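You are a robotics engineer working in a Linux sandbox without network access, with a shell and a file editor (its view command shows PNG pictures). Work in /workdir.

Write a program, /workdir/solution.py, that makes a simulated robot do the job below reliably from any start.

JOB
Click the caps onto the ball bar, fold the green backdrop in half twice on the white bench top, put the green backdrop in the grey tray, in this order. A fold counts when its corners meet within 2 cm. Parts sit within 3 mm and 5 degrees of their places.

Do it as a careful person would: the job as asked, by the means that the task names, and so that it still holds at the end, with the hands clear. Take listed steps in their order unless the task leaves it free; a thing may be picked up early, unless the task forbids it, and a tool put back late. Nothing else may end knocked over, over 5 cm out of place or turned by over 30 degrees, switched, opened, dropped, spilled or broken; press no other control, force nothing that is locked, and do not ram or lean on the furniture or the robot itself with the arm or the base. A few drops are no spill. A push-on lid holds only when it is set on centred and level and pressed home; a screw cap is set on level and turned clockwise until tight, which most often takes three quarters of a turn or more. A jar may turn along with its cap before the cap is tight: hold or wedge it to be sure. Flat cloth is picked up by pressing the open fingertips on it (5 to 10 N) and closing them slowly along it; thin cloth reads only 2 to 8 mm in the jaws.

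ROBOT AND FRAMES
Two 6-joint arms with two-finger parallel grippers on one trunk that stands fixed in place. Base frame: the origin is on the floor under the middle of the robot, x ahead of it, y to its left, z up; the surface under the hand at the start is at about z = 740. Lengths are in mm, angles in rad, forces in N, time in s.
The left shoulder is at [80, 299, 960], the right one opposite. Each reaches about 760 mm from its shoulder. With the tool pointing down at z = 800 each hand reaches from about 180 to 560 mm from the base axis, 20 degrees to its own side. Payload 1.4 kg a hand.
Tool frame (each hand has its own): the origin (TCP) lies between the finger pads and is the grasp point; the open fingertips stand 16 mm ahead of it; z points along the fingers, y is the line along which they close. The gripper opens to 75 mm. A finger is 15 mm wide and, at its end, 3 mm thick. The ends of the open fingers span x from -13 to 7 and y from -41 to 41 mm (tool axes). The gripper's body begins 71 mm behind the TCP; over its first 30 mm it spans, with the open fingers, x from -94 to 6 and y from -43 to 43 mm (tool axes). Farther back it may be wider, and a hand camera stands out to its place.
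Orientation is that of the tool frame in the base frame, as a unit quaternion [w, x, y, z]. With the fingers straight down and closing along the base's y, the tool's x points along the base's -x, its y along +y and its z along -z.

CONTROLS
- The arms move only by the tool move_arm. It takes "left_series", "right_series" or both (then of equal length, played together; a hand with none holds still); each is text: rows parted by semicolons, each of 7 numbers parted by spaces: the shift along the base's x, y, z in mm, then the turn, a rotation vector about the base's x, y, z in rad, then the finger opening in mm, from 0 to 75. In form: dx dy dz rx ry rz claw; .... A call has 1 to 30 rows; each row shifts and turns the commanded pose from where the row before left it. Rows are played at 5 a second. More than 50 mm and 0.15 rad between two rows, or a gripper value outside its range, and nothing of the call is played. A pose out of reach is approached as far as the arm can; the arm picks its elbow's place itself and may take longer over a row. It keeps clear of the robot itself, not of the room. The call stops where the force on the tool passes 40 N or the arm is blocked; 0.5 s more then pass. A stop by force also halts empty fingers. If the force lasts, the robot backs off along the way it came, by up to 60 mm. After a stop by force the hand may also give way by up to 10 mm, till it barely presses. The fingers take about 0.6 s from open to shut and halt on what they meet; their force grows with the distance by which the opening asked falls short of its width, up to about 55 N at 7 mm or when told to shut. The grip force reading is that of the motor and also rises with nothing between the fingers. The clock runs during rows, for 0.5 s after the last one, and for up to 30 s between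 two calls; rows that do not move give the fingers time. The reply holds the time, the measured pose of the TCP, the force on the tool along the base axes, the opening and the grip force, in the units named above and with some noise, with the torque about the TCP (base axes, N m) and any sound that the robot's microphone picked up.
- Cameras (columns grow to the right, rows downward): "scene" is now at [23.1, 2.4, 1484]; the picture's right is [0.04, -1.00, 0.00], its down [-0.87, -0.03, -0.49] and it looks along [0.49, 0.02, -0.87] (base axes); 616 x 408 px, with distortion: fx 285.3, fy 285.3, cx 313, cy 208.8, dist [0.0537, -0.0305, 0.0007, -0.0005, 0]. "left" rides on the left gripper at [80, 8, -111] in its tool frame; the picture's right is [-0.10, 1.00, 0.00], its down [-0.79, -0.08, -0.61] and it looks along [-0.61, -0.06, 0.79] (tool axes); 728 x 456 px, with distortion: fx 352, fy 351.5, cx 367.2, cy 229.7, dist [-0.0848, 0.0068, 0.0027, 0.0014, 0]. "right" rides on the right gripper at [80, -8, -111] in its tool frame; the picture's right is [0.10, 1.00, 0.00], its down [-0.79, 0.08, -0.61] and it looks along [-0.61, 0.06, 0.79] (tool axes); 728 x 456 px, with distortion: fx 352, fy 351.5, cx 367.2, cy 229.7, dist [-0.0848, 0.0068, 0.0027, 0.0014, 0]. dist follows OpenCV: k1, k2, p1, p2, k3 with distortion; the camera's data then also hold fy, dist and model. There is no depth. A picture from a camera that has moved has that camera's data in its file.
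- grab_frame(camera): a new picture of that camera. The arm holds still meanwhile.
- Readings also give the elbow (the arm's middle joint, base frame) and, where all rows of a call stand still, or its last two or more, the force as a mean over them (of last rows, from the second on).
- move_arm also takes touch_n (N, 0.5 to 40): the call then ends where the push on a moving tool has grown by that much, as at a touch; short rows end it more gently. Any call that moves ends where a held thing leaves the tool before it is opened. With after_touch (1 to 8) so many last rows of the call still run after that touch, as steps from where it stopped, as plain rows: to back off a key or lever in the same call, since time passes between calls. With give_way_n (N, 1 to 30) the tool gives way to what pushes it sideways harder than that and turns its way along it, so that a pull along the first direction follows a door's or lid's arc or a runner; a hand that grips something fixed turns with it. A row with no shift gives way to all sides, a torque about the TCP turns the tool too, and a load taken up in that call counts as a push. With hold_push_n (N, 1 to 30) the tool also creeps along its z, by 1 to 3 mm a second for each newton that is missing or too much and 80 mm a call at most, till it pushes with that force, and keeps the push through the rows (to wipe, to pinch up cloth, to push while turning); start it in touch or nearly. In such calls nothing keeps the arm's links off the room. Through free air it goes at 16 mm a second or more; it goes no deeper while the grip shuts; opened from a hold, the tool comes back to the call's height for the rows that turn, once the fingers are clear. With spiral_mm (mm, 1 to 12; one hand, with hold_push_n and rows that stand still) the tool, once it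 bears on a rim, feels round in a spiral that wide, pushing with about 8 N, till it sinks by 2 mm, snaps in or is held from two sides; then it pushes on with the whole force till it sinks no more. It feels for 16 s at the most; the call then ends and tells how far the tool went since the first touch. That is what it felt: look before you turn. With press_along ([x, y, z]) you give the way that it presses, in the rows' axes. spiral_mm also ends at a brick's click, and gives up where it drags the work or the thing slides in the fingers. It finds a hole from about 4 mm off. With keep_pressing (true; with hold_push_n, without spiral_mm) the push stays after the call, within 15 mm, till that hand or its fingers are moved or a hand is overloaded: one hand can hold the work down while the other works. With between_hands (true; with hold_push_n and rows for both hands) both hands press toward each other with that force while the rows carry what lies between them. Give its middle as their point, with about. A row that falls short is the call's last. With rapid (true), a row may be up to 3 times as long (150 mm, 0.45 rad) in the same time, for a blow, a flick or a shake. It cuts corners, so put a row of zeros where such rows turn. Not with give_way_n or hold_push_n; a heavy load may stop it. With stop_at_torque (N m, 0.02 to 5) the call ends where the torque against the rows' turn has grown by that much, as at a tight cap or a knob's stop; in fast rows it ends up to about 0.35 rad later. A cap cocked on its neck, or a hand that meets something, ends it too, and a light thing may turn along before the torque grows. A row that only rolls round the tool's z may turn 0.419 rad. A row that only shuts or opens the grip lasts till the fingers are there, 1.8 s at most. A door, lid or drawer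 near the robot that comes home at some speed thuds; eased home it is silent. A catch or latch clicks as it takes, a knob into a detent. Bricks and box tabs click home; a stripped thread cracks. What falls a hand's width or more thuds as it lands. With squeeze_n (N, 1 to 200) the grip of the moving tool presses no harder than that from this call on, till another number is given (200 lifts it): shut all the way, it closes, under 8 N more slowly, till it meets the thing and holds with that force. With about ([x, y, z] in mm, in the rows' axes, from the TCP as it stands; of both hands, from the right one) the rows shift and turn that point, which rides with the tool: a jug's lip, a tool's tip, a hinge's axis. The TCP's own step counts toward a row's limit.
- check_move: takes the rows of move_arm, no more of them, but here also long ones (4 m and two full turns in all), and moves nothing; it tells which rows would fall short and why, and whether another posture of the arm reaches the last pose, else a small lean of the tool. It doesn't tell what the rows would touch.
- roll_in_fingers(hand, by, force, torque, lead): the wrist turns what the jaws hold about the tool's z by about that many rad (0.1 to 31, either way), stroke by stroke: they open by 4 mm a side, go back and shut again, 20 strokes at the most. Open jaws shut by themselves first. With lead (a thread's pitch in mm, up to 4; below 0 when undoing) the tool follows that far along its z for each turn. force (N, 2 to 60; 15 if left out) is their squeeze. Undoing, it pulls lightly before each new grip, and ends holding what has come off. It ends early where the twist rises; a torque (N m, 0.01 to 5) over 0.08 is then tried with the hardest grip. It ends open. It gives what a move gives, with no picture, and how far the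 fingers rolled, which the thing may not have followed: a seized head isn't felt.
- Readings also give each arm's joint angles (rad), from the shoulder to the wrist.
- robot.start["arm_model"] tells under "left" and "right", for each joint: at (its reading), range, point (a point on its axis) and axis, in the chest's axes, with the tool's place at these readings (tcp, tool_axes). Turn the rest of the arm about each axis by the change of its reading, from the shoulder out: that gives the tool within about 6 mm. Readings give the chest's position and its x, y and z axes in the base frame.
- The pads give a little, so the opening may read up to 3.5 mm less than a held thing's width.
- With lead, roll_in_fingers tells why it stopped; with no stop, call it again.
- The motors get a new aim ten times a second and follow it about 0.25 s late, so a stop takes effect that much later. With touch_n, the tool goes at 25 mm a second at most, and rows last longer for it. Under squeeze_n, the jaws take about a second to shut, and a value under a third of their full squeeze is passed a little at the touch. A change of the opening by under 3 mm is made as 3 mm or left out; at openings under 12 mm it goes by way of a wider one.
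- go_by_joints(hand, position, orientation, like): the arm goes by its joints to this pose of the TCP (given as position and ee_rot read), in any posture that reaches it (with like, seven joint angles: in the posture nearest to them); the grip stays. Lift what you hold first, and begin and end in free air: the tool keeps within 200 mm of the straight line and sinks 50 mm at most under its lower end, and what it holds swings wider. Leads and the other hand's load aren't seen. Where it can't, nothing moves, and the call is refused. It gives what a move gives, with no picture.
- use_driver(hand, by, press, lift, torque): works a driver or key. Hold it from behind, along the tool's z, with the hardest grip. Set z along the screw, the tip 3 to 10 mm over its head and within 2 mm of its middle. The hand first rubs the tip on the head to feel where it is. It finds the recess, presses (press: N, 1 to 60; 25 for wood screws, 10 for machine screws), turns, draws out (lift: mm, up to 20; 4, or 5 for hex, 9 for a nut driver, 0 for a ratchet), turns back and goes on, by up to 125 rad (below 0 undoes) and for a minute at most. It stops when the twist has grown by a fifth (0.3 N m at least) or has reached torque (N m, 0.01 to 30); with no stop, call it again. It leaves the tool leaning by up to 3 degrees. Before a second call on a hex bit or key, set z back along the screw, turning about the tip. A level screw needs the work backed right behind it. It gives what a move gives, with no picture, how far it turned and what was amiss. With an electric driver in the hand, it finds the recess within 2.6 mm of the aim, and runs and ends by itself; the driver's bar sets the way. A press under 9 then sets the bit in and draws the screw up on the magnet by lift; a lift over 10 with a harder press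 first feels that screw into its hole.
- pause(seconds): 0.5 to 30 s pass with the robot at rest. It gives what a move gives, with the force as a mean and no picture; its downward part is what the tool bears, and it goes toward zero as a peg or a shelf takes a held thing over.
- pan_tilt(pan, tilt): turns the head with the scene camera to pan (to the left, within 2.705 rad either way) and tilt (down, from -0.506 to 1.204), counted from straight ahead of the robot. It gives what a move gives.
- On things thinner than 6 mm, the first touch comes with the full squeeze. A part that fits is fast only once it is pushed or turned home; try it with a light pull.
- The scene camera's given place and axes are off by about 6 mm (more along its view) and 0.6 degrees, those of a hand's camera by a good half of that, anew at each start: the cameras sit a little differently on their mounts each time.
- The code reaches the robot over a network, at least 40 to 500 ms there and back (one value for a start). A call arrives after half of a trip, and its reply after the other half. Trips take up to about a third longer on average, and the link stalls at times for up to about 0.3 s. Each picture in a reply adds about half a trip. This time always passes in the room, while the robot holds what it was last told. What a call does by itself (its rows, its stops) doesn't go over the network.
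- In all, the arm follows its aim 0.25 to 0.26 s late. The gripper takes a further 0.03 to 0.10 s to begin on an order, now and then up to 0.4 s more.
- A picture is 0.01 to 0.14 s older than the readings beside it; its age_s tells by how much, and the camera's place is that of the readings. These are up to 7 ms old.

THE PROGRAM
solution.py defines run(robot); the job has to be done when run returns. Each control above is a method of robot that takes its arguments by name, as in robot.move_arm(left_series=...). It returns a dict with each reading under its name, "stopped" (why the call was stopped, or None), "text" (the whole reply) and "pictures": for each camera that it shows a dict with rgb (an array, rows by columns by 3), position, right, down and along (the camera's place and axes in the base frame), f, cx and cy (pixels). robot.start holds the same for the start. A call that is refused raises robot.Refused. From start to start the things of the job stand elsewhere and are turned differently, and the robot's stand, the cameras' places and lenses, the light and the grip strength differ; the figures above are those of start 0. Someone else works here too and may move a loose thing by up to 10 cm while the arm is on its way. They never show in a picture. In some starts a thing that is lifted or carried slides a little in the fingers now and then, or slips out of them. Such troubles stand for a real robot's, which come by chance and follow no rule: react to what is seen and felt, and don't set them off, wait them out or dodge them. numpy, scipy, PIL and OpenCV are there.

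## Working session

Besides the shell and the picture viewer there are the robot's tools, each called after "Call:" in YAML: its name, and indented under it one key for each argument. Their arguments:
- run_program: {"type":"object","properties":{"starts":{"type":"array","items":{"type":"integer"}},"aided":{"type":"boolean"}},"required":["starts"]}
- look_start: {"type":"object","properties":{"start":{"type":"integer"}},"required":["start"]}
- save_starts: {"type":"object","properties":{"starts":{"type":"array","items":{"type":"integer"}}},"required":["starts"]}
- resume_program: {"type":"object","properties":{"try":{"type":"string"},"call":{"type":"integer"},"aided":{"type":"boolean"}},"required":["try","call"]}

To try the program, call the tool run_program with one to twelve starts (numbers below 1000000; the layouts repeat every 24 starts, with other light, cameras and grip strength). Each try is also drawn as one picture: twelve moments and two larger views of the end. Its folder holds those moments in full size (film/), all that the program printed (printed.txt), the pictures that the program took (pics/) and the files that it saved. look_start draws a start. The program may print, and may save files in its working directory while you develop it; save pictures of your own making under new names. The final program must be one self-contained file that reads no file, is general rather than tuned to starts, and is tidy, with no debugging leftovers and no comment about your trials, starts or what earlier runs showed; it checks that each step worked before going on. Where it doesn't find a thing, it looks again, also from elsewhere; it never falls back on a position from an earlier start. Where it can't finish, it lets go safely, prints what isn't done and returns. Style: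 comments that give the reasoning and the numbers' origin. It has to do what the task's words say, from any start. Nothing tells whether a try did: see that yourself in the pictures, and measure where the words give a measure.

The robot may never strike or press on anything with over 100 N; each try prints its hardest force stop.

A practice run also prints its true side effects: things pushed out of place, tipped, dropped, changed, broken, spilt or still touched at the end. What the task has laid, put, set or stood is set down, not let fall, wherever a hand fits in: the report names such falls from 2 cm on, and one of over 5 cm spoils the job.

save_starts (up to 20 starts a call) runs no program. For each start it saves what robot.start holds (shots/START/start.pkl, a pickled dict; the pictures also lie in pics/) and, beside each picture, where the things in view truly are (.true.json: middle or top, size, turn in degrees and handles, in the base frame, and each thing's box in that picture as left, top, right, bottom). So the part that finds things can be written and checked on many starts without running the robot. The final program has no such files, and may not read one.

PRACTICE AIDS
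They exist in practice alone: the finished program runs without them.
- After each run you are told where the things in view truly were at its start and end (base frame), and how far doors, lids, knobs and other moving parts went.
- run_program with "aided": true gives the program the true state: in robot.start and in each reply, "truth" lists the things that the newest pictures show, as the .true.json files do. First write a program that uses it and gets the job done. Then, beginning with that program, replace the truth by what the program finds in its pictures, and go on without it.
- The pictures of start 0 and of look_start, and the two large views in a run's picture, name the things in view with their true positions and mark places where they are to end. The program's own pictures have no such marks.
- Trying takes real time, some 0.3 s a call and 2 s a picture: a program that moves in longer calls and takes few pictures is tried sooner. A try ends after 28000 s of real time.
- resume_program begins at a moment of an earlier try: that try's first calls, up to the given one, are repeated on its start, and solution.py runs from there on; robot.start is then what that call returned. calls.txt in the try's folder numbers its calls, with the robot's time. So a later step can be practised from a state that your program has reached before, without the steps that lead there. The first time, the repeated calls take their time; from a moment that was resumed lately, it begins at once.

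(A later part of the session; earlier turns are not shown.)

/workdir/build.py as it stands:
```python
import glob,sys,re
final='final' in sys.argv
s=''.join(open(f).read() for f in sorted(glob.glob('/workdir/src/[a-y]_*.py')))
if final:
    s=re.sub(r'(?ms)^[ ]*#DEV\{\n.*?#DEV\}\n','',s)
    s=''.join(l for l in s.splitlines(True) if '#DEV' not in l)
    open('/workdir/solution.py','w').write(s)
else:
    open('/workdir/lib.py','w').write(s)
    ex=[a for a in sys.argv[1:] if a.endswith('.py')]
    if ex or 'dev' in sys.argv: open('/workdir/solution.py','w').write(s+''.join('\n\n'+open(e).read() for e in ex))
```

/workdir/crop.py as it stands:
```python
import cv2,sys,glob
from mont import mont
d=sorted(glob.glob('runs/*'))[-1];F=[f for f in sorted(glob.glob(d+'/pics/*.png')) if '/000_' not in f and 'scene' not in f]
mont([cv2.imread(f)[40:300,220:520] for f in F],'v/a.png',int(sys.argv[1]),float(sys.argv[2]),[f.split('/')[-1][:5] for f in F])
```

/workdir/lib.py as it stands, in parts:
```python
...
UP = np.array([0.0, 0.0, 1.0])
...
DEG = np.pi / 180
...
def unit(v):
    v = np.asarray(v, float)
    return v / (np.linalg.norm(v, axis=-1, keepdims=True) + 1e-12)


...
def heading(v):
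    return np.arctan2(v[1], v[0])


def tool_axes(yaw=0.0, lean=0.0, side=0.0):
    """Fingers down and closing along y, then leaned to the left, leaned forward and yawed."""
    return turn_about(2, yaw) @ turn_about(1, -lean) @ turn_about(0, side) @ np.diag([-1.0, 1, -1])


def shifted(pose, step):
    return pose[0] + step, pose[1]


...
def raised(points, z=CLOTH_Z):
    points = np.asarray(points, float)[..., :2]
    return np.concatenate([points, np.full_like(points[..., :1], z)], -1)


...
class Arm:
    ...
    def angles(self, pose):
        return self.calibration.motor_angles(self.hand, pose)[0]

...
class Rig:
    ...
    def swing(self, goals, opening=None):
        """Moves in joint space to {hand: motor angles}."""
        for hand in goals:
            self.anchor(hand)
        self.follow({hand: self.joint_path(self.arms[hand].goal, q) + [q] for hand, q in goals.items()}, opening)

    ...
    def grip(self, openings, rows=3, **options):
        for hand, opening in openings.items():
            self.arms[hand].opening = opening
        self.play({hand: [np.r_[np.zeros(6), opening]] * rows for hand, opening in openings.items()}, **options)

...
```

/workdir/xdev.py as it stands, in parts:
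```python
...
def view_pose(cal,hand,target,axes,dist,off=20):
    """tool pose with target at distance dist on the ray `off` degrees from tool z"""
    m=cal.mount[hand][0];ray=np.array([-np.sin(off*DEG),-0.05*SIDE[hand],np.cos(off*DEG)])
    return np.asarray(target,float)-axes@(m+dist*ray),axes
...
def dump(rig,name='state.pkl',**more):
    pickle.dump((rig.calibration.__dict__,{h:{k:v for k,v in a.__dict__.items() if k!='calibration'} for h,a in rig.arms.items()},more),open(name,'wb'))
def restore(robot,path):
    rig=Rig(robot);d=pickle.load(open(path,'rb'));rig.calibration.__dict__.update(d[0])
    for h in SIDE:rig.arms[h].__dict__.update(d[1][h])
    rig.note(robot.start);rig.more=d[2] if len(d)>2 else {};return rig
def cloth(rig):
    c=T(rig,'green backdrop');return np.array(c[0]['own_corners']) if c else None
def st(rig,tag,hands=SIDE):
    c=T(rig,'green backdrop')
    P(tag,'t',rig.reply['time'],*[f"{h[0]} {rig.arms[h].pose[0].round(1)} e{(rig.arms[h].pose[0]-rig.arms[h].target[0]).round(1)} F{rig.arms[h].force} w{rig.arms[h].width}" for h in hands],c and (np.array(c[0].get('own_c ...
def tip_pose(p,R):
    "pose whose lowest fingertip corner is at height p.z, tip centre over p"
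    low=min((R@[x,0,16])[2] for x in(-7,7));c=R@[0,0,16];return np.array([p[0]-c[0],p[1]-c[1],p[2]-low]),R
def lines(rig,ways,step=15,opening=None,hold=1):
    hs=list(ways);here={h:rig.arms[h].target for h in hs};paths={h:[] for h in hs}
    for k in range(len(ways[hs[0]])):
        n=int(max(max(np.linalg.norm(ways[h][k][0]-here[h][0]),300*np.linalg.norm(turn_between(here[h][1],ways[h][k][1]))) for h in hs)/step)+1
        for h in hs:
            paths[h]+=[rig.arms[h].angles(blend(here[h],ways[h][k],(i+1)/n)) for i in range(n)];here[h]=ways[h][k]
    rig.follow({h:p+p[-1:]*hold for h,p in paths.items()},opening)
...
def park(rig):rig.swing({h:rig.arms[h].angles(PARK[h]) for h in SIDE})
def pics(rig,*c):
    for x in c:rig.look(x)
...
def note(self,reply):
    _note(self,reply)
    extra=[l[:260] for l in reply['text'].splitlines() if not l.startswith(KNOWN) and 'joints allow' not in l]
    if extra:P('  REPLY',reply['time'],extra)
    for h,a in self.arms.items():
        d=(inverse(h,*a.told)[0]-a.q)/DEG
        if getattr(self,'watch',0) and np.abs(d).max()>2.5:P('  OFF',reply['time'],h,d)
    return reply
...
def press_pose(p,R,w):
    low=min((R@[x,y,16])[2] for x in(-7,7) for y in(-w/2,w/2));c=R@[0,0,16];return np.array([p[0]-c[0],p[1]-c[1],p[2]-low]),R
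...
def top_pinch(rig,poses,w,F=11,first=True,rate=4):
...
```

```bash
cd /workdir && cat xdev.py x13.py x15.py show.sh s2.sh
```

```text
#DEV helpers appended to experiments
import pickle,sys,time
np.set_printoptions(precision=2,suppress=True,linewidth=190)
_f=None
def P(*a):
    global _f
    if _f is None:_f=open('log.txt','w')
    print(*a,file=_f,flush=True)
def T(rig,name): return [t for t in rig.reply.get('truth',[]) if t['name']==name]
def view_pose(cal,hand,target,axes,dist,off=20):
    """tool pose with target at distance dist on the ray `off` degrees from tool z"""
    m=cal.mount[hand][0];ray=np.array([-np.sin(off*DEG),-0.05*SIDE[hand],np.cos(off*DEG)])
    return np.asarray(target,float)-axes@(m+dist*ray),axes
def quick_cal(rig,hands=('left','right')):
    cal=rig.calibration
    for h in SIDE: cal.mount[h]=fit_mount(View(h,rig.robot.start['pictures'][h]))[0]
    bar=np.array(T(rig,'ball bar')[0]['centre']);cal.set_landmark('bar',[bar[0],bar[1],0],[.5,.5,.003])
    park=PARK
    for h in hands:
        o='left' if h=='right' else 'right'
        rig.swing({o:rig.arms[o].angles(park[o])})
        az=heading(bar-arm_root(h))
        L=[(0,10,0,330),(50,0,20,300),(-50,0,-20,300),(0,22,0,290),(30,20,-15,260),(-30,20,15,260),(60,15,25,270),(-60,15,-25,270),(0,0,0,250)] if h=='left' else [(0,35,0,420),(-30,30,20,400),(20,40,-10,380),(-50,20,35,400),(0,50,0,360)]
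        for y,l,s,d in L:
            pose=view_pose(cal,h,bar,tool_axes(az+y*DEG,l*DEG,s*DEG),d)
            q,sp=cal.motor_angles(h,pose)
            if sp<10 or pose[0][2]<850 or (q<JOINT_LOW+.1).any() or (q>JOINT_HIGH-.1).any():P('skip',h,y,l,s,sp,pose[0]);continue
            rig.swing({h:q});v=rig.look(h);ok=cal.see_bar(v);P(h,ok,np.array(getattr(v,'bar_fit',0)),cal.x[cal.INDEX[h][:6]]/DEG)
    rig.swing({h:rig.arms[h].angles(park[h]) for h in SIDE})
def dump(rig,name='state.pkl',**more):
    pickle.dump((rig.calibration.__dict__,{h:{k:v for k,v in a.__dict__.items() if k!='calibration'} for h,a in rig.arms.items()},more),open(name,'wb'))
def restore(robot,path):
    rig=Rig(robot);d=pickle.load(open(path,'rb'));rig.calibration.__dict__.update(d[0])
    for h in SIDE:rig.arms[h].__dict__.update(d[1][h])
    rig.note(robot.start);rig.more=d[2] if len(d)>2 else {};return rig
def cloth(rig):
    c=T(rig,'green backdrop');return np.array(c[0]['own_corners']) if c else None
def st(rig,tag,hands=SIDE):
    c=T(rig,'green backdrop')
    P(tag,'t',rig.reply['time'],*[f"{h[0]} {rig.arms[h].pose[0].round(1)} e{(rig.arms[h].pose[0]-rig.arms[h].target[0]).round(1)} F{rig.arms[h].force} w{rig.arms[h].width}" for h in hands],c and (np.array(c[0].get('own_corners')).astype(int).tolist(),c[0].get('top_z'),c[0].get('lies_open')))
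def tip_pose(p,R):
    "pose whose lowest fingertip corner is at height p.z, tip centre over p"
    low=min((R@[x,0,16])[2] for x in(-7,7));c=R@[0,0,16];return np.array([p[0]-c[0],p[1]-c[1],p[2]-low]),R
def lines(rig,ways,step=15,opening=None,hold=1):
    hs=list(ways);here={h:rig.arms[h].target for h in hs};paths={h:[] for h in hs}
    for k in range(len(ways[hs[0]])):
        n=int(max(max(np.linalg.norm(ways[h][k][0]-here[h][0]),300*np.linalg.norm(turn_between(here[h][1],ways[h][k][1]))) for h in hs)/step)+1
        for h in hs:
            paths[h]+=[rig.arms[h].angles(blend(here[h],ways[h][k],(i+1)/n)) for i in range(n)];here[h]=ways[h][k]
    rig.follow({h:p+p[-1:]*hold for h,p in paths.items()},opening)
def pinch(rig,poses,w,F=9):
    rig.swing({h:rig.arms[h].angles(shifted(p,60*UP)) for h,p in poses.items()},opening=w)
    lines(rig,{h:[shifted(p,12*UP)] for h,p in poses.items()})
    lines(rig,{h:[shifted(p,5*UP)] for h,p in poses.items()},step=4)
    for h in poses:rig.settle(h,shifted(poses[h],5*UP),within=1.2)
    lines(rig,{h:[p] for h,p in poses.items()},step=3)
    rows={}
    for h in poses:
        a=rig.arms[h];e=a.give(-F*UP)
        rows[h]=[a.step_to(a.goal,w,e*t) for t in(.5,1,1)]
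    rig.play(rows);st(rig,'press',poses)
    rig.play({h:[np.r_[np.zeros(6),x] for x in list(np.arange(w-4,11,-4))+[0,0,0]] for h in poses})
    for h in poses:rig.arms[h].opening=0
    st(rig,'shut',poses)
PARK={'left':(np.array([330,440,1000.]),tool_axes(25*DEG,15*DEG)),'right':(np.array([330,-440,1000.]),tool_axes(-25*DEG,15*DEG))}
def park(rig):rig.swing({h:rig.arms[h].angles(PARK[h]) for h in SIDE})
def pics(rig,*c):
    for x in c:rig.look(x)
_note=Rig.note
KNOWN=('time','left_','right_','chest','head pan','truth')
def note(self,reply):
    _note(self,reply)
    extra=[l[:260] for l in reply['text'].splitlines() if not l.startswith(KNOWN) and 'joints allow' not in l]
    if extra:P('  REPLY',reply['time'],extra)
    for h,a in self.arms.items():
        d=(inverse(h,*a.told)[0]-a.q)/DEG
        if getattr(self,'watch',0) and np.abs(d).max()>2.5:P('  OFF',reply['time'],h,d)
    return reply
Rig.note=note
def cloth_cal(rig):
    cal=rig.calibration;C=cloth(rig);cal.set_landmark('cloth',C[:,:2]+[1,-1],3.0);mid=C.mean(0)
    v=rig.look('scene');P('scene',cal.see_bar(v),cal.see_cloth(v),getattr(v,'cloth_fit',0))
    for h in SIDE:
        s=SIDE[h];n=C[0 if s>0 else 1];f=C[3 if s>0 else 2]
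        for tgt,y,l,sd,d in[(mid,0,10,0,330),(mid,-90*s,20,0,330),((n+f)/2,-90*s,0,0,300),(n,-90*s,0,0,220),(n,-20*s,0,0,220),(f,0,30,0,220),(mid,-45*s,25,0,300)]:
            pose=view_pose(cal,h,tgt,turn_about(1,-(l if abs(y)==90 else 0)*DEG)@tool_axes(y*DEG,(0 if abs(y)==90 else l)*DEG,sd*DEG),d,off=15)
            q,sp=cal.motor_angles(h,pose)
            if sp<10 or pose[0][2]<820 or (q<JOINT_LOW+.1).any() or (q>JOINT_HIGH-.1).any() or (pose[0]+pose[1]@[87,0,-120])[0]<195:P('skip',h,y,l,sp,pose[0]);continue
            rig.swing({h:q});v=rig.look(h);pre=v.pose;k=cal.see_cloth(v);ok=cal.see_bar(v)
            P(h,y,l,k,np.array(getattr(v,'cloth_fit',0)),ok,np.array(getattr(v,'bar_fit',0)),'moved',v.pose[0]-pre[0],turn_between(pre[1],v.pose[1])/DEG,cal.x[cal.INDEX[h][:6]]/DEG)
        rig.swing({h:rig.arms[h].angles(PARK[h])})
    P(cal.cloth-C[:,:2],cal.bar)
def press_pose(p,R,w):
    low=min((R@[x,y,16])[2] for x in(-7,7) for y in(-w/2,w/2));c=R@[0,0,16];return np.array([p[0]-c[0],p[1]-c[1],p[2]-low]),R
def pinch1(rig,poses,w,F=7,rate=4,first=True):
    if first:rig.swing({h:rig.arms[h].angles(shifted(p,50*UP)) for h,p in poses.items()},opening=w)
    lines(rig,{h:[shifted(p,14*UP)] for h,p in poses.items()},opening=w)
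    lines(rig,{h:[shifted(p,7*UP)] for h,p in poses.items()},step=4)
    for h in poses:rig.settle(h,shifted(poses[h],7*UP),within=1.0)
    lines(rig,{h:[shifted(p,-2*UP)] for h,p in poses.items()},step=3)
    rows={};out={}
    for h in poses:
        a=rig.arms[h];e=a.give(-F*UP)
        rows[h]=[a.step_to(a.goal,w,e*t) for t in(.5,1,1)]
    rig.play(rows)
    for h in poses:a=rig.arms[h];out[h]=[a.pose[0]-poses[h][0],turn_between(poses[h][1],a.pose[1])/DEG,a.force[2]]
    ws=list(np.arange(w-rate,11,-rate))
    try:rig.play({h:[np.r_[0,0,.05*(-1)**i,0,0,0,x] for i,x in enumerate(ws+ws[-1:]*(len(ws)%2))] for h in poses})
    except Stopped as e:P('STOP',e)
    pics(rig,*poses)
    try:rig.grip({h:0 for h in poses},rows=1)
    except Stopped as e:P('STOP2',e)
    for h in poses:a=rig.arms[h];a.opening=0;out[h]+=[a.pose[0]-poses[h][0],a.width]
    return out

def pinch2(rig,poses,w,F=6,first=True):
    if first:rig.swing({h:rig.arms[h].angles(shifted(p,50*UP)) for h,p in poses.items()},opening=w)
    lines(rig,{h:[shifted(p,16*UP),shifted(p,12*UP),shifted(p,9*UP)] for h,p in poses.items()},opening=w)
    for h in poses:rig.settle(h,shifted(poses[h],9*UP),within=1.8,tries=2)
    rows={}
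    for h in poses:
        a=rig.arms[h];rows[h]=[a.step_to(a.angles(shifted(poses[h],z*UP)),w) for z in(6,3,0)];e=a.give(-F*UP)
        rows[h]+=[a.step_to(a.goal,w,e*t) for t in(.5,1,1)]
    rig.play(rows);st(rig,'press',poses)
    for h in poses:
        a=rig.arms[h];dz=a.pose[0][2]-poses[h][0][2];a.goal=a.angles(shifted(poses[h],dz*UP));e=a.give(-F*UP)
        ws=list(np.arange(w-4,0,-4))+[0,0,0]
        rows[h]=[a.rows_to(a.goal+a.lead+e*(1+.01*(-1)**i),x) for i,x in enumerate(ws)]
    try:rig.play(rows)
    except Stopped as e:P('STOP',e);rig.grip({h:0 for h in poses},rows=1)
    st(rig,'shut',poses)
def edge_pinch(rig,h,edge,d,R,bite=22,gap=9,F=8,tilt=2,sweep=1,first=True,pic=False,rate=3.5):
    a=rig.arms[h];w=bite+gap;R=turn(tilt*DEG*np.cross(d,UP))@R
    pose=press_pose(raised(edge+(bite-w/2)*d,740),R,w)
    if first:rig.swing({h:a.angles(shifted(pose,50*UP))},opening=w)
    lines(rig,{h:[shifted(pose,16*UP),shifted(pose,12*UP),shifted(pose,9*UP)]},opening=w)
    rig.settle(h,shifted(pose,9*UP),within=1.2,tries=3)
    rows=[a.step_to(a.angles(shifted(pose,z*UP)),w) for z in(6,3,0)];e=a.give(-F*UP)
    rig.play({h:rows+[a.step_to(a.goal,w,e*t) for t in(.5,1,1)]})
    out=[a.pose[0]-pose[0],turn_between(pose[1],a.pose[1])@np.cross(d,UP)/DEG,a.force[2]]
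    if pic:rig.look(h)
    pose=shifted(pose,(a.pose[0][2]-pose[0][2])*UP)
    ws=list(np.arange(w-rate,11,-rate))
    rows=[a.step_to(a.angles(shifted(pose,(sweep+.01)*d*(w-x+2*rate)/2)),x,e) for x in ws]
    try:rig.play({h:rows})
    except Stopped as x:out+=['S']
    if pic:rig.look(h)
    try:rig.grip({h:0},rows=1)
    except Stopped as x:out+=['S2']
    out+=[(a.pose[0]-pose[0])@d,'w',a.width]
    return out,shifted(pose,d*sweep*w/2)
def unpinch(rig,poses,outs,w,F=4,rate=4,sweep=1):
    rows={}
    for h,p in poses.items():
        a=rig.arms[h];rows[h]=[a.step_to(a.angles(p),0)];e=a.give(-F*UP);rows[h]+=[a.step_to(a.goal,0,e)]*1
    rig.play(rows);st(rig,'touch',poses)
    for h,p in poses.items():
        a=rig.arms[h];e=a.give(-F*UP)
        rows[h]=[a.step_to(a.angles(shifted(p,(sweep+.01)*outs[h]*min(x+rate,w)/2)),x,e) for x in list(np.arange(8,w,rate))+[w]]
    rig.play(rows)
def top_pinch(rig,poses,w,F=11,first=True,rate=4):
    if first:rig.swing({h:rig.arms[h].angles(shifted(p,50*UP)) for h,p in poses.items()},opening=w)
    lines(rig,{h:[shifted(p,16*UP),shifted(p,12*UP),shifted(p,9*UP)] for h,p in poses.items()},opening=w)
    for h in poses:rig.settle(h,shifted(poses[h],9*UP),within=1.2,tries=3)
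    rows={}
    for h in poses:
        a=rig.arms[h];rows[h]=[a.step_to(a.angles(shifted(poses[h],z*UP)),w) for z in(6,3,0)];e=a.give(-F*UP)
        rows[h]+=[a.step_to(a.goal,w,e*t) for t in(.5,1,1)]
    rig.play(rows);st(rig,'press',poses);pics(rig,*poses)
    for h in poses:
        a=rig.arms[h];e=a.give(-F*UP)
        rows[h]=[a.rows_to(a.goal+a.lead+e*(1+.01*(-1)**i),x) for i,x in enumerate(np.arange(w-rate,11,-rate))]
    try:rig.play(rows)
    except Stopped as e:pass
    rig.grip({h:0 for h in poses},rows=1);st(rig,'shut',poses)
def run(robot):
    rig=restore(robot,'/workdir/runs/017_start0/state.pkl');cal=rig.calibration
    C=cloth(rig);w=40;L=308
    u=unit(C[2]+C[3]-C[0]-C[1]);u[2]=0;v=np.cross(UP,u);yaw=heading(u)
    def R(h,lean,yaw=0):return turn_about(1,-lean*DEG)@tool_axes(yaw-SIDE[h]*np.pi/2)
    g={h:raised(C[0 if h=='left' else 1]+L/2*u-SIDE[h]*v*14) for h in SIDE}
    top_pinch(rig,{h:press_pose(g[h],R(h,0,yaw),w) for h in SIDE},w);pics(rig,'left','right')
    if min(a.width for a in rig.arms.values())<1:return
    span=np.linalg.norm(rig.arms['left'].pose[0]-rig.arms['right'].pose[0])-2;y0=35;x0=335
    def at(x,z,lean):return {h:tip_pose(np.array([x,y0+SIDE[h]*span/2,741+z]),R(h,lean)) for h in SIDE}
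    def go(*W,step=20):lines(rig,{h:[w[h] for w in W] for h in SIDE},step=step)
    lines(rig,{h:[shifted(rig.arms[h].target,30*UP)] for h in SIDE});st(rig,'lift')
    go(at(x0+L/2,L/2,10),at(x0+L/2+10,L/2+5,10));st(rig,'hang');pics(rig,'left','right','scene')
    go(at(x0+L/2-30,L/2-30,15),at(x0+25,25,25));st(rig,'laid');pics(rig,'left','right')
    go(at(x0,8,35),step=10);st(rig,'down');pics(rig,'left','right')
    rig.grip({h:30 for h in SIDE},rows=1);st(rig,'open')
    lines(rig,{h:[shifted(rig.arms[h].target,np.array([-25,0,25.])),shifted(rig.arms[h].target,np.array([-25,0,90.]))] for h in SIDE});st(rig,'up');pics(rig,'left','right')
    park(rig);rig.note(robot.pause(seconds=.5));st(rig,'end');dump(rig);pics(rig,'scene')
def run(robot):
    rig=restore(robot,'/workdir/runs/029_start0/state.pkl');cal=rig.calibration
    for h,t,w,F,m in(('left',.5,60,11,14),('right',.78,75,11,14),('left',.25,45,11,14),('right',.55,60,6,14)):
        C=cloth(rig);a=rig.arms[h];v=unit(C[0]+C[3]-C[1]-C[2]);v[2]=0;u=np.cross(v,UP)
        g=raised((1-t)*(C[0]+C[3])/2+t*(C[1]+C[2])/2-m*u,742);pose=press_pose(g,tool_axes(heading(u),15*DEG),w)
        top_pinch(rig,{h:pose},w,F);pics(rig,h)
        try:
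            lines(rig,{h:[shifted(pose,40*UP)]});pics(rig,h);P(h,t,w,F,'lifted',a.width,(cloth(rig)-C)[:,:2].tolist())
            lines(rig,{h:[shifted(pose,8*UP)]});unpinch(rig,{h:pose},{h:0*u},w,F=10,sweep=0)
        except Stopped as e:P(e);rig.grip({h:w})
        lines(rig,{h:[shifted(pose,100*UP)]});pics(rig,h);rig.swing({h:a.angles(PARK[h])})
#!/bin/bash
# show.sh [cols] [scale] [run]: log + montage of the newest run
d=${3:-$(ls -d runs/* | tail -1)}; echo $d; cut -c1-${W:-300} $d/log.txt; tail -1 $d/calls.txt
python3 mont.py v/a.png ${1:-4} ${2:-0.6} $(ls $d/pics/*.png | grep -v /000_)
#!/bin/bash
d=$(ls -d runs/* | tail -1); echo $d; cut -c1-${W:-260} $d/log.txt; tail -1 $d/calls.txt; python3 crop.py ${1:-6} ${2:-0.85}
```

View /workdir/start0/pics/000_scene.png

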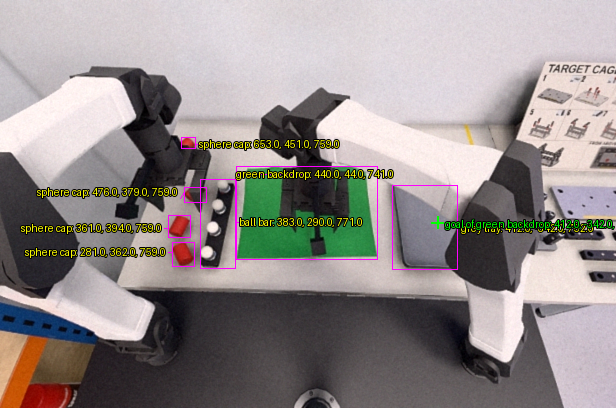

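```bash
cd /workdir && cat plan.py | head -80; cat crop.py mont.py; ls runs; python3 - <<'E'
import json
d=json.load(open('/workdir/shots/0/pics/000_scene.true.json')) if __import__('os').path.exists('/workdir/shots/0/pics/000_scene.true.json') else None
print(json.dumps(d)[:2500])
E
ls shots/0 shots/0/pics
```

```text
from kin import *
def ikv(h,p,R):
    s=SIDE[h];W=p-166.3*R[:,:,2]-44*R[:,:,0]-[60,300*s,960.]
    az=np.arctan2(W[:,1],W[:,0]);c,sn=np.cos(az),np.sin(az)
    rad=c[:,None]*R[:,0]+sn[:,None]*R[:,1];tan=-sn[:,None]*R[:,0]+c[:,None]*R[:,1]
    yaw=np.arcsin(np.clip(tan[:,2],-1,1));pitch=np.arctan2(-R[:,2,2],rad[:,2]);pitch=np.where(pitch<-np.pi/2,pitch+2*np.pi,pitch)
    roll=np.arctan2(tan[:,0],tan[:,1])
    u=np.hypot(W[:,0],W[:,1])-20-74*np.cos(pitch);v=W[:,2]+74*np.sin(pitch);L1,L2=264.,np.hypot(245,60)
    k=(u*u+v*v-L1*L1-L2*L2)/(2*L1*L2);e=np.arccos(np.clip(k,-1,1))
    q1=np.arctan2(u,v)-np.arctan2(L2*np.sin(e),L1+L2*np.cos(e));q3=e+np.arctan2(60,245)
    q=np.stack([-s*az,q1,0*az,q3,pitch-q1-q3+np.pi/2,np.pi/2+s*yaw,-s*roll],1)
    return q,L1+L2-np.hypot(u,v)
def hand_points(w,s=1):
    P=[]
    for sg in(1,-1):
        for z,xb,t in((16,-7,3),(6,-16,4.5),(-6,-27,6),(-20,-40,10),(-32,-53,15),(-42,-66,19),(-52,-94,24),(-70,-94,24)):
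            for x in np.linspace(7,xb,int((7-xb)/16)+2):
                P+=[[x,sg*(w/2+t),z,0]]+([[x,sg*(w/2+1),z,0]] if z<0 else [])
    P+=[[x,y,z,0] for x in(6,-27,-60,-94) for y in(-45,-22,0,22,45) for z in(-64,-100)]
    P+=[[87,9*s,-120,18],[55,5*s,-121,7],[25,3*s,-121,7],[-44,0,-125,32],[-44,0,-166,38]]
    return np.array(P,float)
def seg_dist(X,c,a,r,L):
    d=X-c;t=d@a;rho=np.sqrt(np.maximum((d*d).sum(-1)-t*t,0))-r;t=np.abs(t)-L/2
    return np.minimum(np.maximum(rho,t),0)+np.hypot(np.maximum(rho,0),np.maximum(t,0))
def box_dist(X,lo,hi):
    d=np.maximum(np.array(lo)-X,X-np.array(hi));return np.minimum(d.max(-1),0)+np.linalg.norm(np.maximum(d,0),axis=-1)
Z=np.array([0,0,1.])
def clearance(p,R,w,world,skip=None):
    H=hand_points(w);X=p[:,None]+np.einsum('nij,kj->nki',R,H[:,:3]);bar=world['bar']
    slack=np.clip((-H[:,2]-10)/60,0,1)*6+H[:,3]
    d=np.minimum(X[...,2]-740+4,box_dist(X,[-500,-450,700],[170,450,900])-15)
    d=np.minimum(d,bar[0]+410-X[...,0])
    d=np.minimum(d,box_dist(X,[bar[0]-130,bar[1]-22,700],[bar[0]+130,bar[1]+22,758]))
    for k,dx in enumerate((-105,-35,35,105)):
        if skip==('ball',k):continue
        c=np.array([bar[0]+dx,bar[1],783.]);d=np.minimum(d,seg_dist(X,c,Z,19,50) if k in world['done'] else seg_dist(X,c-3*Z,Z,16,44))
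    for k,(c,a) in enumerate(world['caps']):
        if skip!=('cap',k):d=np.minimum(d,seg_dist(X,c,a,19,50))
    return (d-slack).min(1)
def poses(c,a,th,phis,grip=(1.5,0,3.),back=3):
    """tool poses holding cap (c, open dir a) with axis (sin th,0,cos th) in the tool"""
    u=np.cross(Z,a) if abs(a[2])<.9 else np.array([0,1.,0]);u/=np.linalg.norm(u);v=np.cross(a,u)
    y=np.cos(phis)[:,None]*u+np.sin(phis)[:,None]*v;b=np.cross(y,a)
    z=np.cos(th)*a-np.sin(th)*b;x=np.sin(th)*a+np.cos(th)*b;R=np.stack([x,y,z],2)
    return c-back*a-R@np.array(grip),R
def score(p,R,w,world,skip):
    q,sl=ikv('left',p,R);m=np.minimum(q-LO,HI-q)[:,[0,1,3,4,5,6]].min(1);m=np.minimum(m,2.75-q[:,3]);m=np.minimum(m,1.35-abs(q[:,5]-np.pi/2))
    s=np.minimum(m*100,sl*1.0);ok=s>0
    if ok.any():s[ok]=np.minimum(s[ok],clearance(p[ok],R[ok],w,world,skip))
    return s
if __name__=='__main__':
    import json
    TH=np.radians(np.arange(-130,131,5));PH=np.radians(np.r_[-20:21:10,160:201:10]);PA=np.radians(np.arange(0,360,5))
    for s in range(24):
        th={}
        for c in ['scene','left','right']:
            for t in json.load(open(f'shots/{s}/pics/000_{c}.true.json'))['things']:th[(t['name'],tuple(t.get('centre',t.get('top'))))]=t
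        W=dict(done=[],caps=[])
        for (n,p),t in sorted(th.items()):
            if n=='ball bar':W['bar']=p
            if n=='sphere cap':y=np.radians(t['yaw']);W['caps'].append((np.array(p),np.array([np.cos(y),np.sin(y),0]) if t['tilt'] else -Z))
        W0=dict(W,caps=[],done=[0,1,2,3])
        B=np.array([[score(*poses(np.array([W['bar'][0]+dx,W['bar'][1],783.]),-Z,t,PA),50,W0,('ball',k)).max() for t in TH] for k,dx in enumerate((-105,-35,35,105))])
        line=f'{s:2d} bar{W["bar"][:2]} '
        for k,(c,a) in enumerate(W['caps']):
            for sg in(1,-1):
                P=np.array([score(*poses(c,a*sg,t,PH if abs(a[2])<.5 else PA),58,W,('cap',k)).max() for t in TH])
                D=np.minimum(B,P).max(1)
                if sg==1:line+=f' | {c[0]:.0f},{c[1]:.0f} any{P.max():.0f} '
                line+=''.join('#' if d>5 else '+' if d>2 else '.' for d in D)+' '
        print(line)
        if s in(0,8):
            for k in range(4):print('   ball',k,[int(round(np.degrees(t))) for t,b in zip(TH,B[k]) if b>4])
import cv2,sys,glob
from mont import mont
d=sorted(glob.glob('runs/*'))[-1];F=[f for f in sorted(glob.glob(d+'/pics/*.png')) if '/000_' not in f and 'scene' not in f]
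mont([cv2.imread(f)[40:300,220:520] for f in F],'v/a.png',int(sys.argv[1]),float(sys.argv[2]),[f.split('/')[-1][:5] for f in F])
import sys,cv2,numpy as np
def mont(files,out,cols,scale=1.0,labels=None):
    ims=[cv2.imread(f) if isinstance(f,str) else f for f in files]
    h=max(i.shape[0] for i in ims);w=max(i.shape[1] for i in ims)
    rows=(len(ims)+cols-1)//cols
    M=np.zeros((rows*h,cols*w,3),np.uint8)
    for k,i in enumerate(ims):
        i=i.copy()
        lab=labels[k] if labels else (files[k].split('/')[-1] if isinstance(files[k],str) else str(k))
        cv2.putText(i,lab,(5,18),0,0.55,(0,255,255),2)
        M[k//cols*h:k//cols*h+i.shape[0],k%cols*w:k%cols*w+i.shape[1]]=i
    if scale!=1:M=cv2.resize(M,None,fx=scale,fy=scale,interpolation=cv2.INTER_AREA if scale<1 else cv2.INTER_CUBIC)
    cv2.imwrite(out,M)
if __name__=='__main__':
    mont(sys.argv[4:],sys.argv[1],int(sys.argv[2]),float(sys.argv[3]))
002_start1
004_start0
005_start0
005_start1
005_start3
006_start0
007_start1
008_start1
009_start0
010_start0
011_start0
012_start0
013_start0
014_start0
015_start0
016_start0
017_start0
018_start0
019_start0
020_start0
021_start0
022_start0
023_start0
024_start0
025_start0
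026_start0
027_start0
028_start0
029_start0
030_start0
031_start0
{"time_s": 0.0, "things": [{"name": "sphere cap", "centre": [653.0, 451.0, 759.0], "size": [38.0, 38.0, 50.0], "yaw": -31.0, "tilt": 90, "foot_top_z": [740.0, 778.0], "box": [181, 137, 195, 148]}, {"name": "sphere cap", "centre": [361.0, 394.0, 759.0], "size": [38.0, 38.0, 50.0], "yaw": 169.0, "tilt": 90, "foot_top_z": [740.0, 778.0], "box": [168, 215, 190, 237]}, {"name": "sphere cap", "centre": [281.0, 362.0, 759.0], "size": [38.0, 38.0, 50.0], "yaw": -144.0, "tilt": 90, "foot_top_z": [740.0, 778.0], "box": [172, 242, 194, 266]}, {"name": "sphere cap", "centre": [476.0, 379.0, 759.0], "size": [38.0, 38.0, 50.0], "yaw": 149.0, "tilt": 90, "foot_top_z": [740.0, 778.0], "box": [184, 187, 206, 202]}, {"name": "green backdrop", "centre": [440.0, 44.0, 741.0], "corners": [[604.0, -137.0, 741.0], [582.0, 241.0, 742.0], [278.0, 225.0, 741.0], [296.0, -154.0, 741.0]], "top_z": 752.0, "own_corners": [[278.0, 225.0, 741.0], [296.0, -154.0, 741.0], [604.0, -137.0, 741.0], [582.0, 241.0, 742.0]], "lies_open": 0.98, "box": [236, 166, 377, 259]}, {"name": "white bench top", "top": [498.0, -295.0, 740.0], "size": [1620.0, 590.0], "yaw": -90.0}, {"name": "tray", "top": [412.0, -342.0, 744.0], "size": [244.0, 284.0], "yaw": -90.0}, {"name": "ball bar", "centre": [383.0, 290.0, 771.0], "size": [44.0, 260.0, 62.0], "yaw": -90.0, "tilt": 0, "foot_top_z": [740.0, 802.0], "box": [200, 179, 235, 268]}, {"name": "grey tray", "centre": [412.0, -342.0, 752.0], "size": [250.0, 290.0, 25.0], "yaw": -90.0, "tilt": 0, "foot_top_z": [740.0, 765.0], "box": [392, 185, 457, 269]}]}
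shots/0:
pics
start.pkl

shots/0/pics:
000_left.json
000_left.png
000_left.true.json
000_right.json
000_right.png
000_right.true.json
000_scene.json
000_scene.png
000_scene.true.json
```

```bash
cd /workdir && cat > x16.py <<'E'
def run(robot):
    rig=restore(robot,'/workdir/runs/029_start0/state.pkl');cal=rig.calibration
    C=cloth(rig);h='right';a=rig.arms[h];v=unit(C[0]+C[3]-C[1]-C[2]);v[2]=0;u=np.cross(v,UP);w=70
    g=raised((C.mean(0))-70*u,742);pose=press_pose(g,tool_axes(heading(u),10*DEG),w)
    rig.swing({'left':rig.arms['left'].angles(view_pose(cal,'left',[400,-30,800],tool_axes(-75*DEG,45*DEG),420))})
    top_pinch(rig,{h:pose},w,11);pics(rig,h,'left')
    def at(y,z,side):return tip_pose(np.array([g[0],y,741+z]),tool_axes(0,10*DEG,side*DEG))
    lines(rig,{h:[shifted(pose,60*UP)]});st(rig,'lift');pics(rig,'left')
    lines(rig,{h:[at(g[1]+20,120,0),at(g[1]+40,170,0)]});st(rig,'hang');pics(rig,'left','scene')
    lines(rig,{h:[at(g[1]-10,125,10),at(g[1]-100,30,25)]});st(rig,'laid');pics(rig,'left')
    lines(rig,{h:[at(g[1]-130,8,35)]},step=10);st(rig,'down');pics(rig,'left')
    rig.grip({h:30},rows=1)
    lines(rig,{h:[shifted(a.target,np.array([0,-30,25.])),shifted(a.target,np.array([0,-30,90.]))]});st(rig,'up');pics(rig,'left',h)
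    park(rig);rig.note(robot.pause(seconds=.5));st(rig,'end');dump(rig);pics(rig,'scene')
E
python3 build.py xdev.py x16.py; python3 - <<'E'
import json,glob
for s in range(24):
    th={}
    for c in ['scene','left','right']:
        for t in json.load(open(f'/workdir/shots/{s}/pics/000_{c}.true.json'))['things']:th[t['name']]=t
    b=th['ball bar']['centre'];tr=th.get('grey tray',{}).get('centre');c=th['green backdrop']
    print(s,'bar',b[:2],'tray',tr and tr[:2],th.get('grey tray',{}).get('yaw'),'cloth',[[int(x) for x in k[:2]] for k in c['own_corners']])
E
```

```text
0 bar [383.0, 290.0] tray [412.0, -342.0] -90.0 cloth [[278, 225], [296, -154], [604, -137], [582, 241]]
1 bar [433.0, 290.0] tray [464.0, -370.0] -88.0 cloth [[302, 180], [352, -196], [657, -154], [604, 221]]
2 bar [483.0, 340.0] tray None None cloth [[313, 247], [368, -129], [673, -83], [615, 291]]
3 bar [433.0, 390.0] tray [536.0, -239.0] -91.0 cloth [[278, 316], [296, -63], [604, -47], [582, 331]]
4 bar [483.0, 290.0] tray None None cloth [[384, 213], [413, -165], [720, -139], [687, 237]]
5 bar [383.0, 290.0] tray None None cloth [[249, 182], [330, -189], [631, -122], [546, 247]]
6 bar [383.0, 290.0] tray [404.0, -333.0] -86.0 cloth [[256, 190], [307, -187], [612, -144], [558, 231]]
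7 bar [483.0, 290.0] tray None None cloth [[373, 208], [389, -171], [697, -156], [677, 222]]
8 bar [533.0, 190.0] tray None None cloth [[375, 124], [408, -254], [714, -226], [679, 150]]
9 bar [433.0, 340.0] tray None None cloth [[344, 247], [402, -128], [706, -79], [645, 294]]
10 bar [383.0, 290.0] tray None None cloth [[277, 197], [306, -181], [613, -156], [580, 221]]
11 bar [533.0, 240.0] tray None None cloth [[406, 158], [455, -218], [760, -177], [708, 198]]
12 bar [433.0, 340.0] tray None None cloth [[277, 244], [300, -135], [607, -114], [581, 263]]
13 bar [483.0, 290.0] tray [487.0, -348.0] -90.0 cloth [[338, 225], [354, -154], [662, -140], [642, 238]]
14 bar [483.0, 340.0] tray [507.0, -312.0] -95.0 cloth [[372, 226], [430, -149], [734, -100], [673, 273]]
15 bar [483.0, 290.0] tray None None cloth [[368, 212], [393, -166], [700, -145], [672, 233]]
16 bar [483.0, 340.0] tray None None cloth [[342, 265], [361, -114], [668, -97], [646, 281]]
17 bar [383.0, 340.0] tray [390.0, -287.0] -96.0 cloth [[267, 233], [306, -145], [612, -111], [570, 265]]
18 bar [483.0, 390.0] tray None None cloth [[374, 279], [409, -99], [715, -69], [677, 307]]
19 bar [433.0, 290.0] tray None None cloth [[292, 169], [384, -199], [682, -123], [587, 243]]
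20 bar [433.0, 290.0] tray None None cloth [[353, 189], [402, -187], [707, -145], [654, 229]]
21 bar [483.0, 340.0] tray None None cloth [[397, 273], [393, -107], [701, -109], [702, 269]]
22 bar [483.0, 290.0] tray None None cloth [[379, 221], [396, -159], [703, -143], [683, 235]]
23 bar [483.0, 290.0] tray None None cloth [[307, 203], [360, -173], [665, -129], [609, 245]]
```

Call:
resume_program:
  try: "029_start0"
  call: 86
  aided: true

```text
start 0: the program ran to its end; ended at 177 s after 28 calls; force stops 0; side effects: none; picture: runs/032_start0/film.png
truly, at the start (base frame, mm): sphere cap middle [653.0, 451.0, 759.0], turned -31.0 degrees; sphere cap middle [361.0, 394.0, 759.0], turned 169.0 degrees; sphere cap middle [281.0, 362.0, 759.0], turned -144.0 degrees; sphere cap middle [476.0, 379.0, 759.0], turned 149.0 degrees; green backdrop middle [440.0, 44.0, 741.0], its own corners [[278.0, 225.0, 741.0], [296.0, -154.0, 741.0], [604.0, -137.0, 741.0], [582.0, 241.0, 742.0]], 98% lying open; white bench top top [498.0, -295.0, 740.0], turned -90.0 degrees; tray top [412.0, -342.0, 744.0], turned -90.0 degrees; ball bar middle [383.0, 290.0, 771.0], turned -90.0 degrees; grey tray middle [412.0, -342.0, 752.0], turned -90.0 degrees
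truly, at the end (base frame, mm): sphere cap middle [653.0, 451.0, 759.0], turned -31.0 degrees; sphere cap middle [361.0, 394.0, 759.0], turned 169.0 degrees; sphere cap middle [281.0, 362.0, 759.0], turned -144.0 degrees; sphere cap middle [476.0, 379.0, 759.0], turned 149.0 degrees; green backdrop middle [391.0, -22.0, 746.0], its own corners [[446.0, 79.0, 746.0], [464.0, 62.0, 741.0], [464.0, 61.0, 744.0], [446.0, 77.0, 753.0]], 25% lying open; white bench top top [498.0, -295.0, 740.0], turned -90.0 degrees; tray top [412.0, -342.0, 744.0], turned -90.0 degrees; hexagon post middle [351.0, -546.0, 776.0], turned -90.0 degrees; hexagon post middle [409.0, -546.0, 776.0], turned -90.0 degrees; hexagon post middle [351.0, -604.0, 776.0], turned -90.0 degrees; hexagon post middle [467.0, -546.0, 776.0], turned -90.0 degrees; grey tray middle [412.0, -342.0, 752.0], turned -90.0 degrees; ball bar middle [383.0, 290.0, 771.0], turned -90.0 degrees; hexagon post middle [409.0, -604.0, 776.0], turned -90.0 degrees; post holder middle [438.0, -575.0, 747.0], turned -90.0 degrees; hexagon post middle [467.0, -604.0, 776.0], turned -90.0 degrees
```

```bash
cd /workdir && ./show.sh 3 0.7
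```

```text
runs/032_start0
  REPLY 132.0 ['taken']
press t 147.6 r [399.1  31.2 763.2] e[-1.8 -1.5  2.9] F[ 0.3 -0.4 16.1] w69.4 ([[468, 229, 741], [475, -159, 741], [476, -157, 742], [470, 226, 744]], 745.0, 0.51)
shut t 156.8 r [398.6  35.8 763.2] e[-2.3  3.1  2.9] F[ 2.5  1.5 17.8] w3.7 ([[468, 203, 741], [476, -127, 741], [476, -125, 743], [469, 200, 744]], 775.0, 0.43)
lift t 158.9 l [345.5 211.3 954.8] e[-4.4 -2.  -0.5] F[3.  1.6 0.2] w29.9 r [399.2  33.1 810.4] e[-1.5  0.6 -7.2] F[-0.1 -1.1 -3.7] w3.4 ([[467, 184, 741], [479, -112, 741], [479, -109, 743], [468, 181, 744]], 816.0, 0.39)
hang t 161.5 l [345.4 210.8 954.8] e[-4.6 -2.4 -0.5] F[3.4 0.7 1. ] w29.9 r [393.6  65.1 917.2] e[ 1.3  1.  -4.1] F[ 4.5  4.2 -1.7] w3.4 ([[457, 112, 741], [482, 70, 741], [481, 73, 742], [458, 109, 743]], 920.0, 0.13)
laid t 165.1 l [344.9 210.8 954.3] e[-5.  -2.4 -1. ] F[2.  1.2 2.2] w29.9 r [396.5 -74.1 784.6] e[-2.8 -2.3 -2.8] F[0.7 1.1 3.2] w3.4 ([[442, 95, 742], [466, 67, 741], [465, 68, 743], [442, 95, 749]], 791.0, 0.23)
down t 167.2 l [344.9 210.8 954.3] e[-5.  -2.4 -1. ] F[2.6 1.7 0.8] w29.9 r [ 397.8 -102.7  765.2] e[-1.9  1.5  1.2] F[0.4 1.2 3.7] w3.4 ([[447, 77, 747], [463, 62, 741], [465, 61, 745], [446, 76, 753]], 772.0, 0.24)
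up t 170.7 l [344.9 210.8 955. ] e[-5.  -2.4 -0.3] F[ 3.4  0.8 -0.1] w29.9 r [ 400.3 -132.1  851.3] e[ 1.1  1.1 -1.5] F[-0.9  0.5 -4.1] w29.6 ([[446, 79, 746], [464, 62, 741], [464, 61, 744], [446, 77, 753]], 762.0, 0.25)
end t 176.7 l [ 329.4  438.3 1000.3] e[-1.6 -0.8 -1.2] F[-4.2 -3.2 -4.5] w29.9 r [ 331.5 -437.8  998.2] e[ 0.3  1.  -0.9] F[ 1.4  0.1 -3.6] w29.6 ([[446, 79, 746], [464, 62, 741], [464, 61, 744], [446, 77, 753]], 762.0, 0.25)
114 176.8 s grab_frame
```

View /workdir/v/a.png

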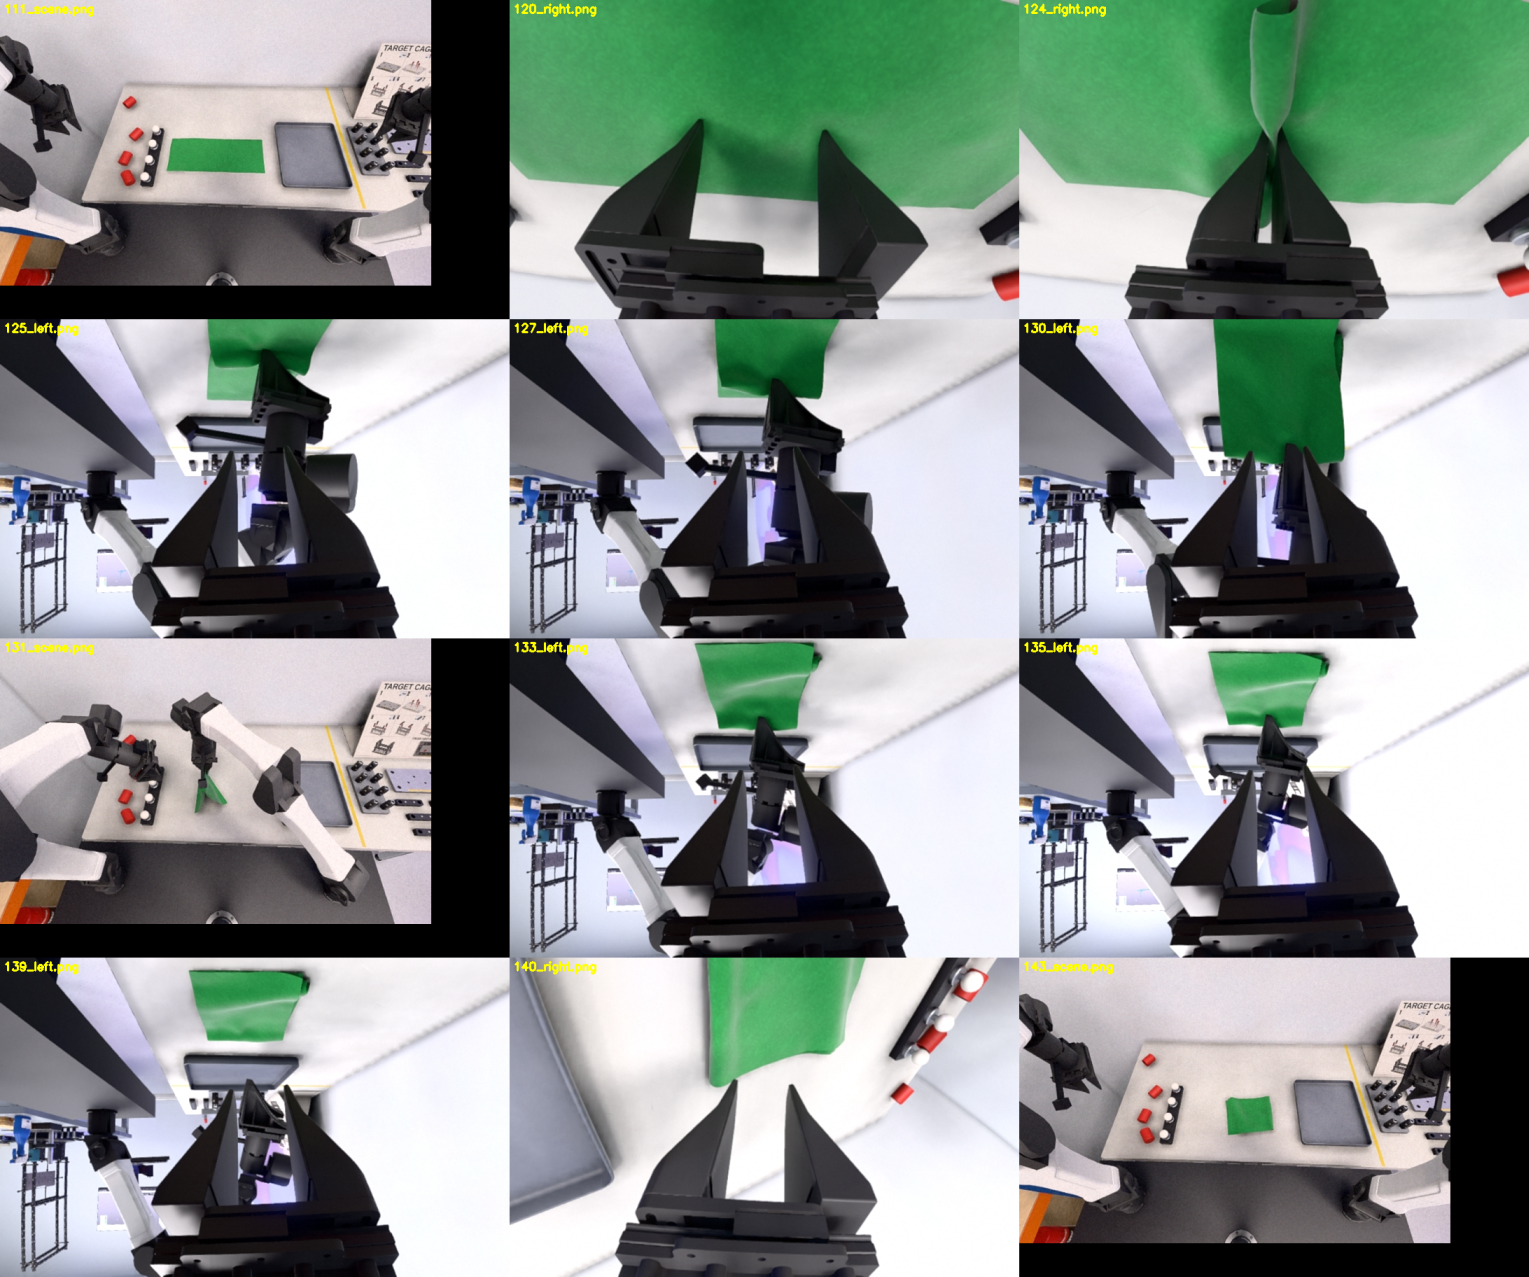

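```bash
cd /workdir && cat > x16.py <<'E'
def run(robot):
    rig=restore(robot,'/workdir/runs/029_start0/state.pkl');cal=rig.calibration
    C=cloth(rig);h='right';a=rig.arms[h];v=unit(C[0]+C[3]-C[1]-C[2]);v[2]=0;u=np.cross(v,UP);w=60
    g=raised((C.mean(0))-77*u,742);pose=press_pose(g,tool_axes(heading(u),10*DEG),w)
    rig.swing({'left':rig.arms['left'].angles(view_pose(cal,'left',[400,30,830],tool_axes(-75*DEG,50*DEG),400,off=35))})
    top_pinch(rig,{h:pose},w,11);pics(rig,'left')
    def at(y,z,side):return tip_pose(np.array([g[0],y,741+z]),tool_axes(0,10*DEG,side*DEG))
    lines(rig,{h:[at(g[1]+10,120,0),at(g[1]+20,215,0)]});st(rig,'hang');pics(rig,'left','scene')
    lines(rig,{h:[at(g[1]+20,180,0)]});st(rig,'touch');pics(rig,'left')
    lines(rig,{h:[at(g[1]-20,135,10)]});st(rig,'l1');pics(rig,'left')
    lines(rig,{h:[at(g[1]-125,30,25)]});st(rig,'laid');pics(rig,'left')
    lines(rig,{h:[at(g[1]-150,8,35)]},step=10);st(rig,'down');pics(rig,'left')
    rig.grip({h:30},rows=1)
    lines(rig,{h:[shifted(a.target,np.array([0,-30,25.])),shifted(a.target,np.array([0,-30,90.]))]});st(rig,'up');pics(rig,'left',h)
    park(rig);rig.note(robot.pause(seconds=.5));st(rig,'end');dump(rig);pics(rig,'scene')
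E
python3 build.py xdev.py x16.py
```

```text
(no output)
```

Call:
resume_program:
  try: "029_start0"
  call: 86
  aided: true

```text
start 0: the program crashed; ended at 158 s after 11 calls; force stops 0; side effects: bd cloth is still touched; picture: runs/033_start0/film.png
truly, at the start (base frame, mm): sphere cap middle [653.0, 451.0, 759.0], turned -31.0 degrees; sphere cap middle [361.0, 394.0, 759.0], turned 169.0 degrees; sphere cap middle [281.0, 362.0, 759.0], turned -144.0 degrees; sphere cap middle [476.0, 379.0, 759.0], turned 149.0 degrees; green backdrop middle [440.0, 44.0, 741.0], its own corners [[278.0, 225.0, 741.0], [296.0, -154.0, 741.0], [604.0, -137.0, 741.0], [582.0, 241.0, 742.0]], 98% lying open; white bench top top [498.0, -295.0, 740.0], turned -90.0 degrees; tray top [412.0, -342.0, 744.0], turned -90.0 degrees; ball bar middle [383.0, 290.0, 771.0], turned -90.0 degrees; grey tray middle [412.0, -342.0, 752.0], turned -90.0 degrees
truly, at the end (base frame, mm): sphere cap middle [653.0, 451.0, 759.0], turned -31.0 degrees; sphere cap middle [361.0, 394.0, 759.0], turned 169.0 degrees; sphere cap middle [281.0, 362.0, 759.0], turned -144.0 degrees; sphere cap middle [476.0, 379.0, 759.0], turned 149.0 degrees; green backdrop middle [401.0, 50.0, 839.0], its own corners [[469.0, 67.0, 750.0], [472.0, 42.0, 741.0], [477.0, 41.0, 757.0], [471.0, 71.0, 757.0]], 7% lying open; white bench top top [498.0, -295.0, 740.0], turned -90.0 degrees; ball bar middle [383.0, 290.0, 771.0], turned -90.0 degrees; grey tray middle [412.0, -342.0, 752.0], turned -90.0 degrees
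Traceback (most recent call last):
  File "solution.py", line 1019, in run
    lines(rig,{h:[at(g[1]+10,120,0),at(g[1]+20,215,0)]});st(rig,'hang');pics(rig,'left','scene')
    ~~~~~^^^^^^^^^^^^^^^^^^^^^^^^^^^^^^^^^^^^^^^^^^^^^^^
  File "solution.py", line 884, in lines
    rig.follow({h:p+p[-1:]*hold for h,p in paths.items()},opening)
    ~~~~~~~~~~^^^^^^^^^^^^^^^^^^^^^^^^^^^^^^^^^^^^^^^^^^^^^^^^^^^^
  File "solution.py", line 765, in follow
    self.play({hand: [self.arms[hand].step_to(q, self.arms[hand].opening if opening is None else opening)
    ~~~~~~~~~^^^^^^^^^^^^^^^^^^^^^^^^^^^^^^^^^^^^^^^^^^^^^^^^^^^^^^^^^^^^^^^^^^^^^^^^^^^^^^^^^^^^^^^^^^^^
  File "solution.py", line 747, in play
    raise Stopped(self.reply["stopped"] or "a pose was out of reach")
<run_path>.Stopped: a pose was out of reach
```

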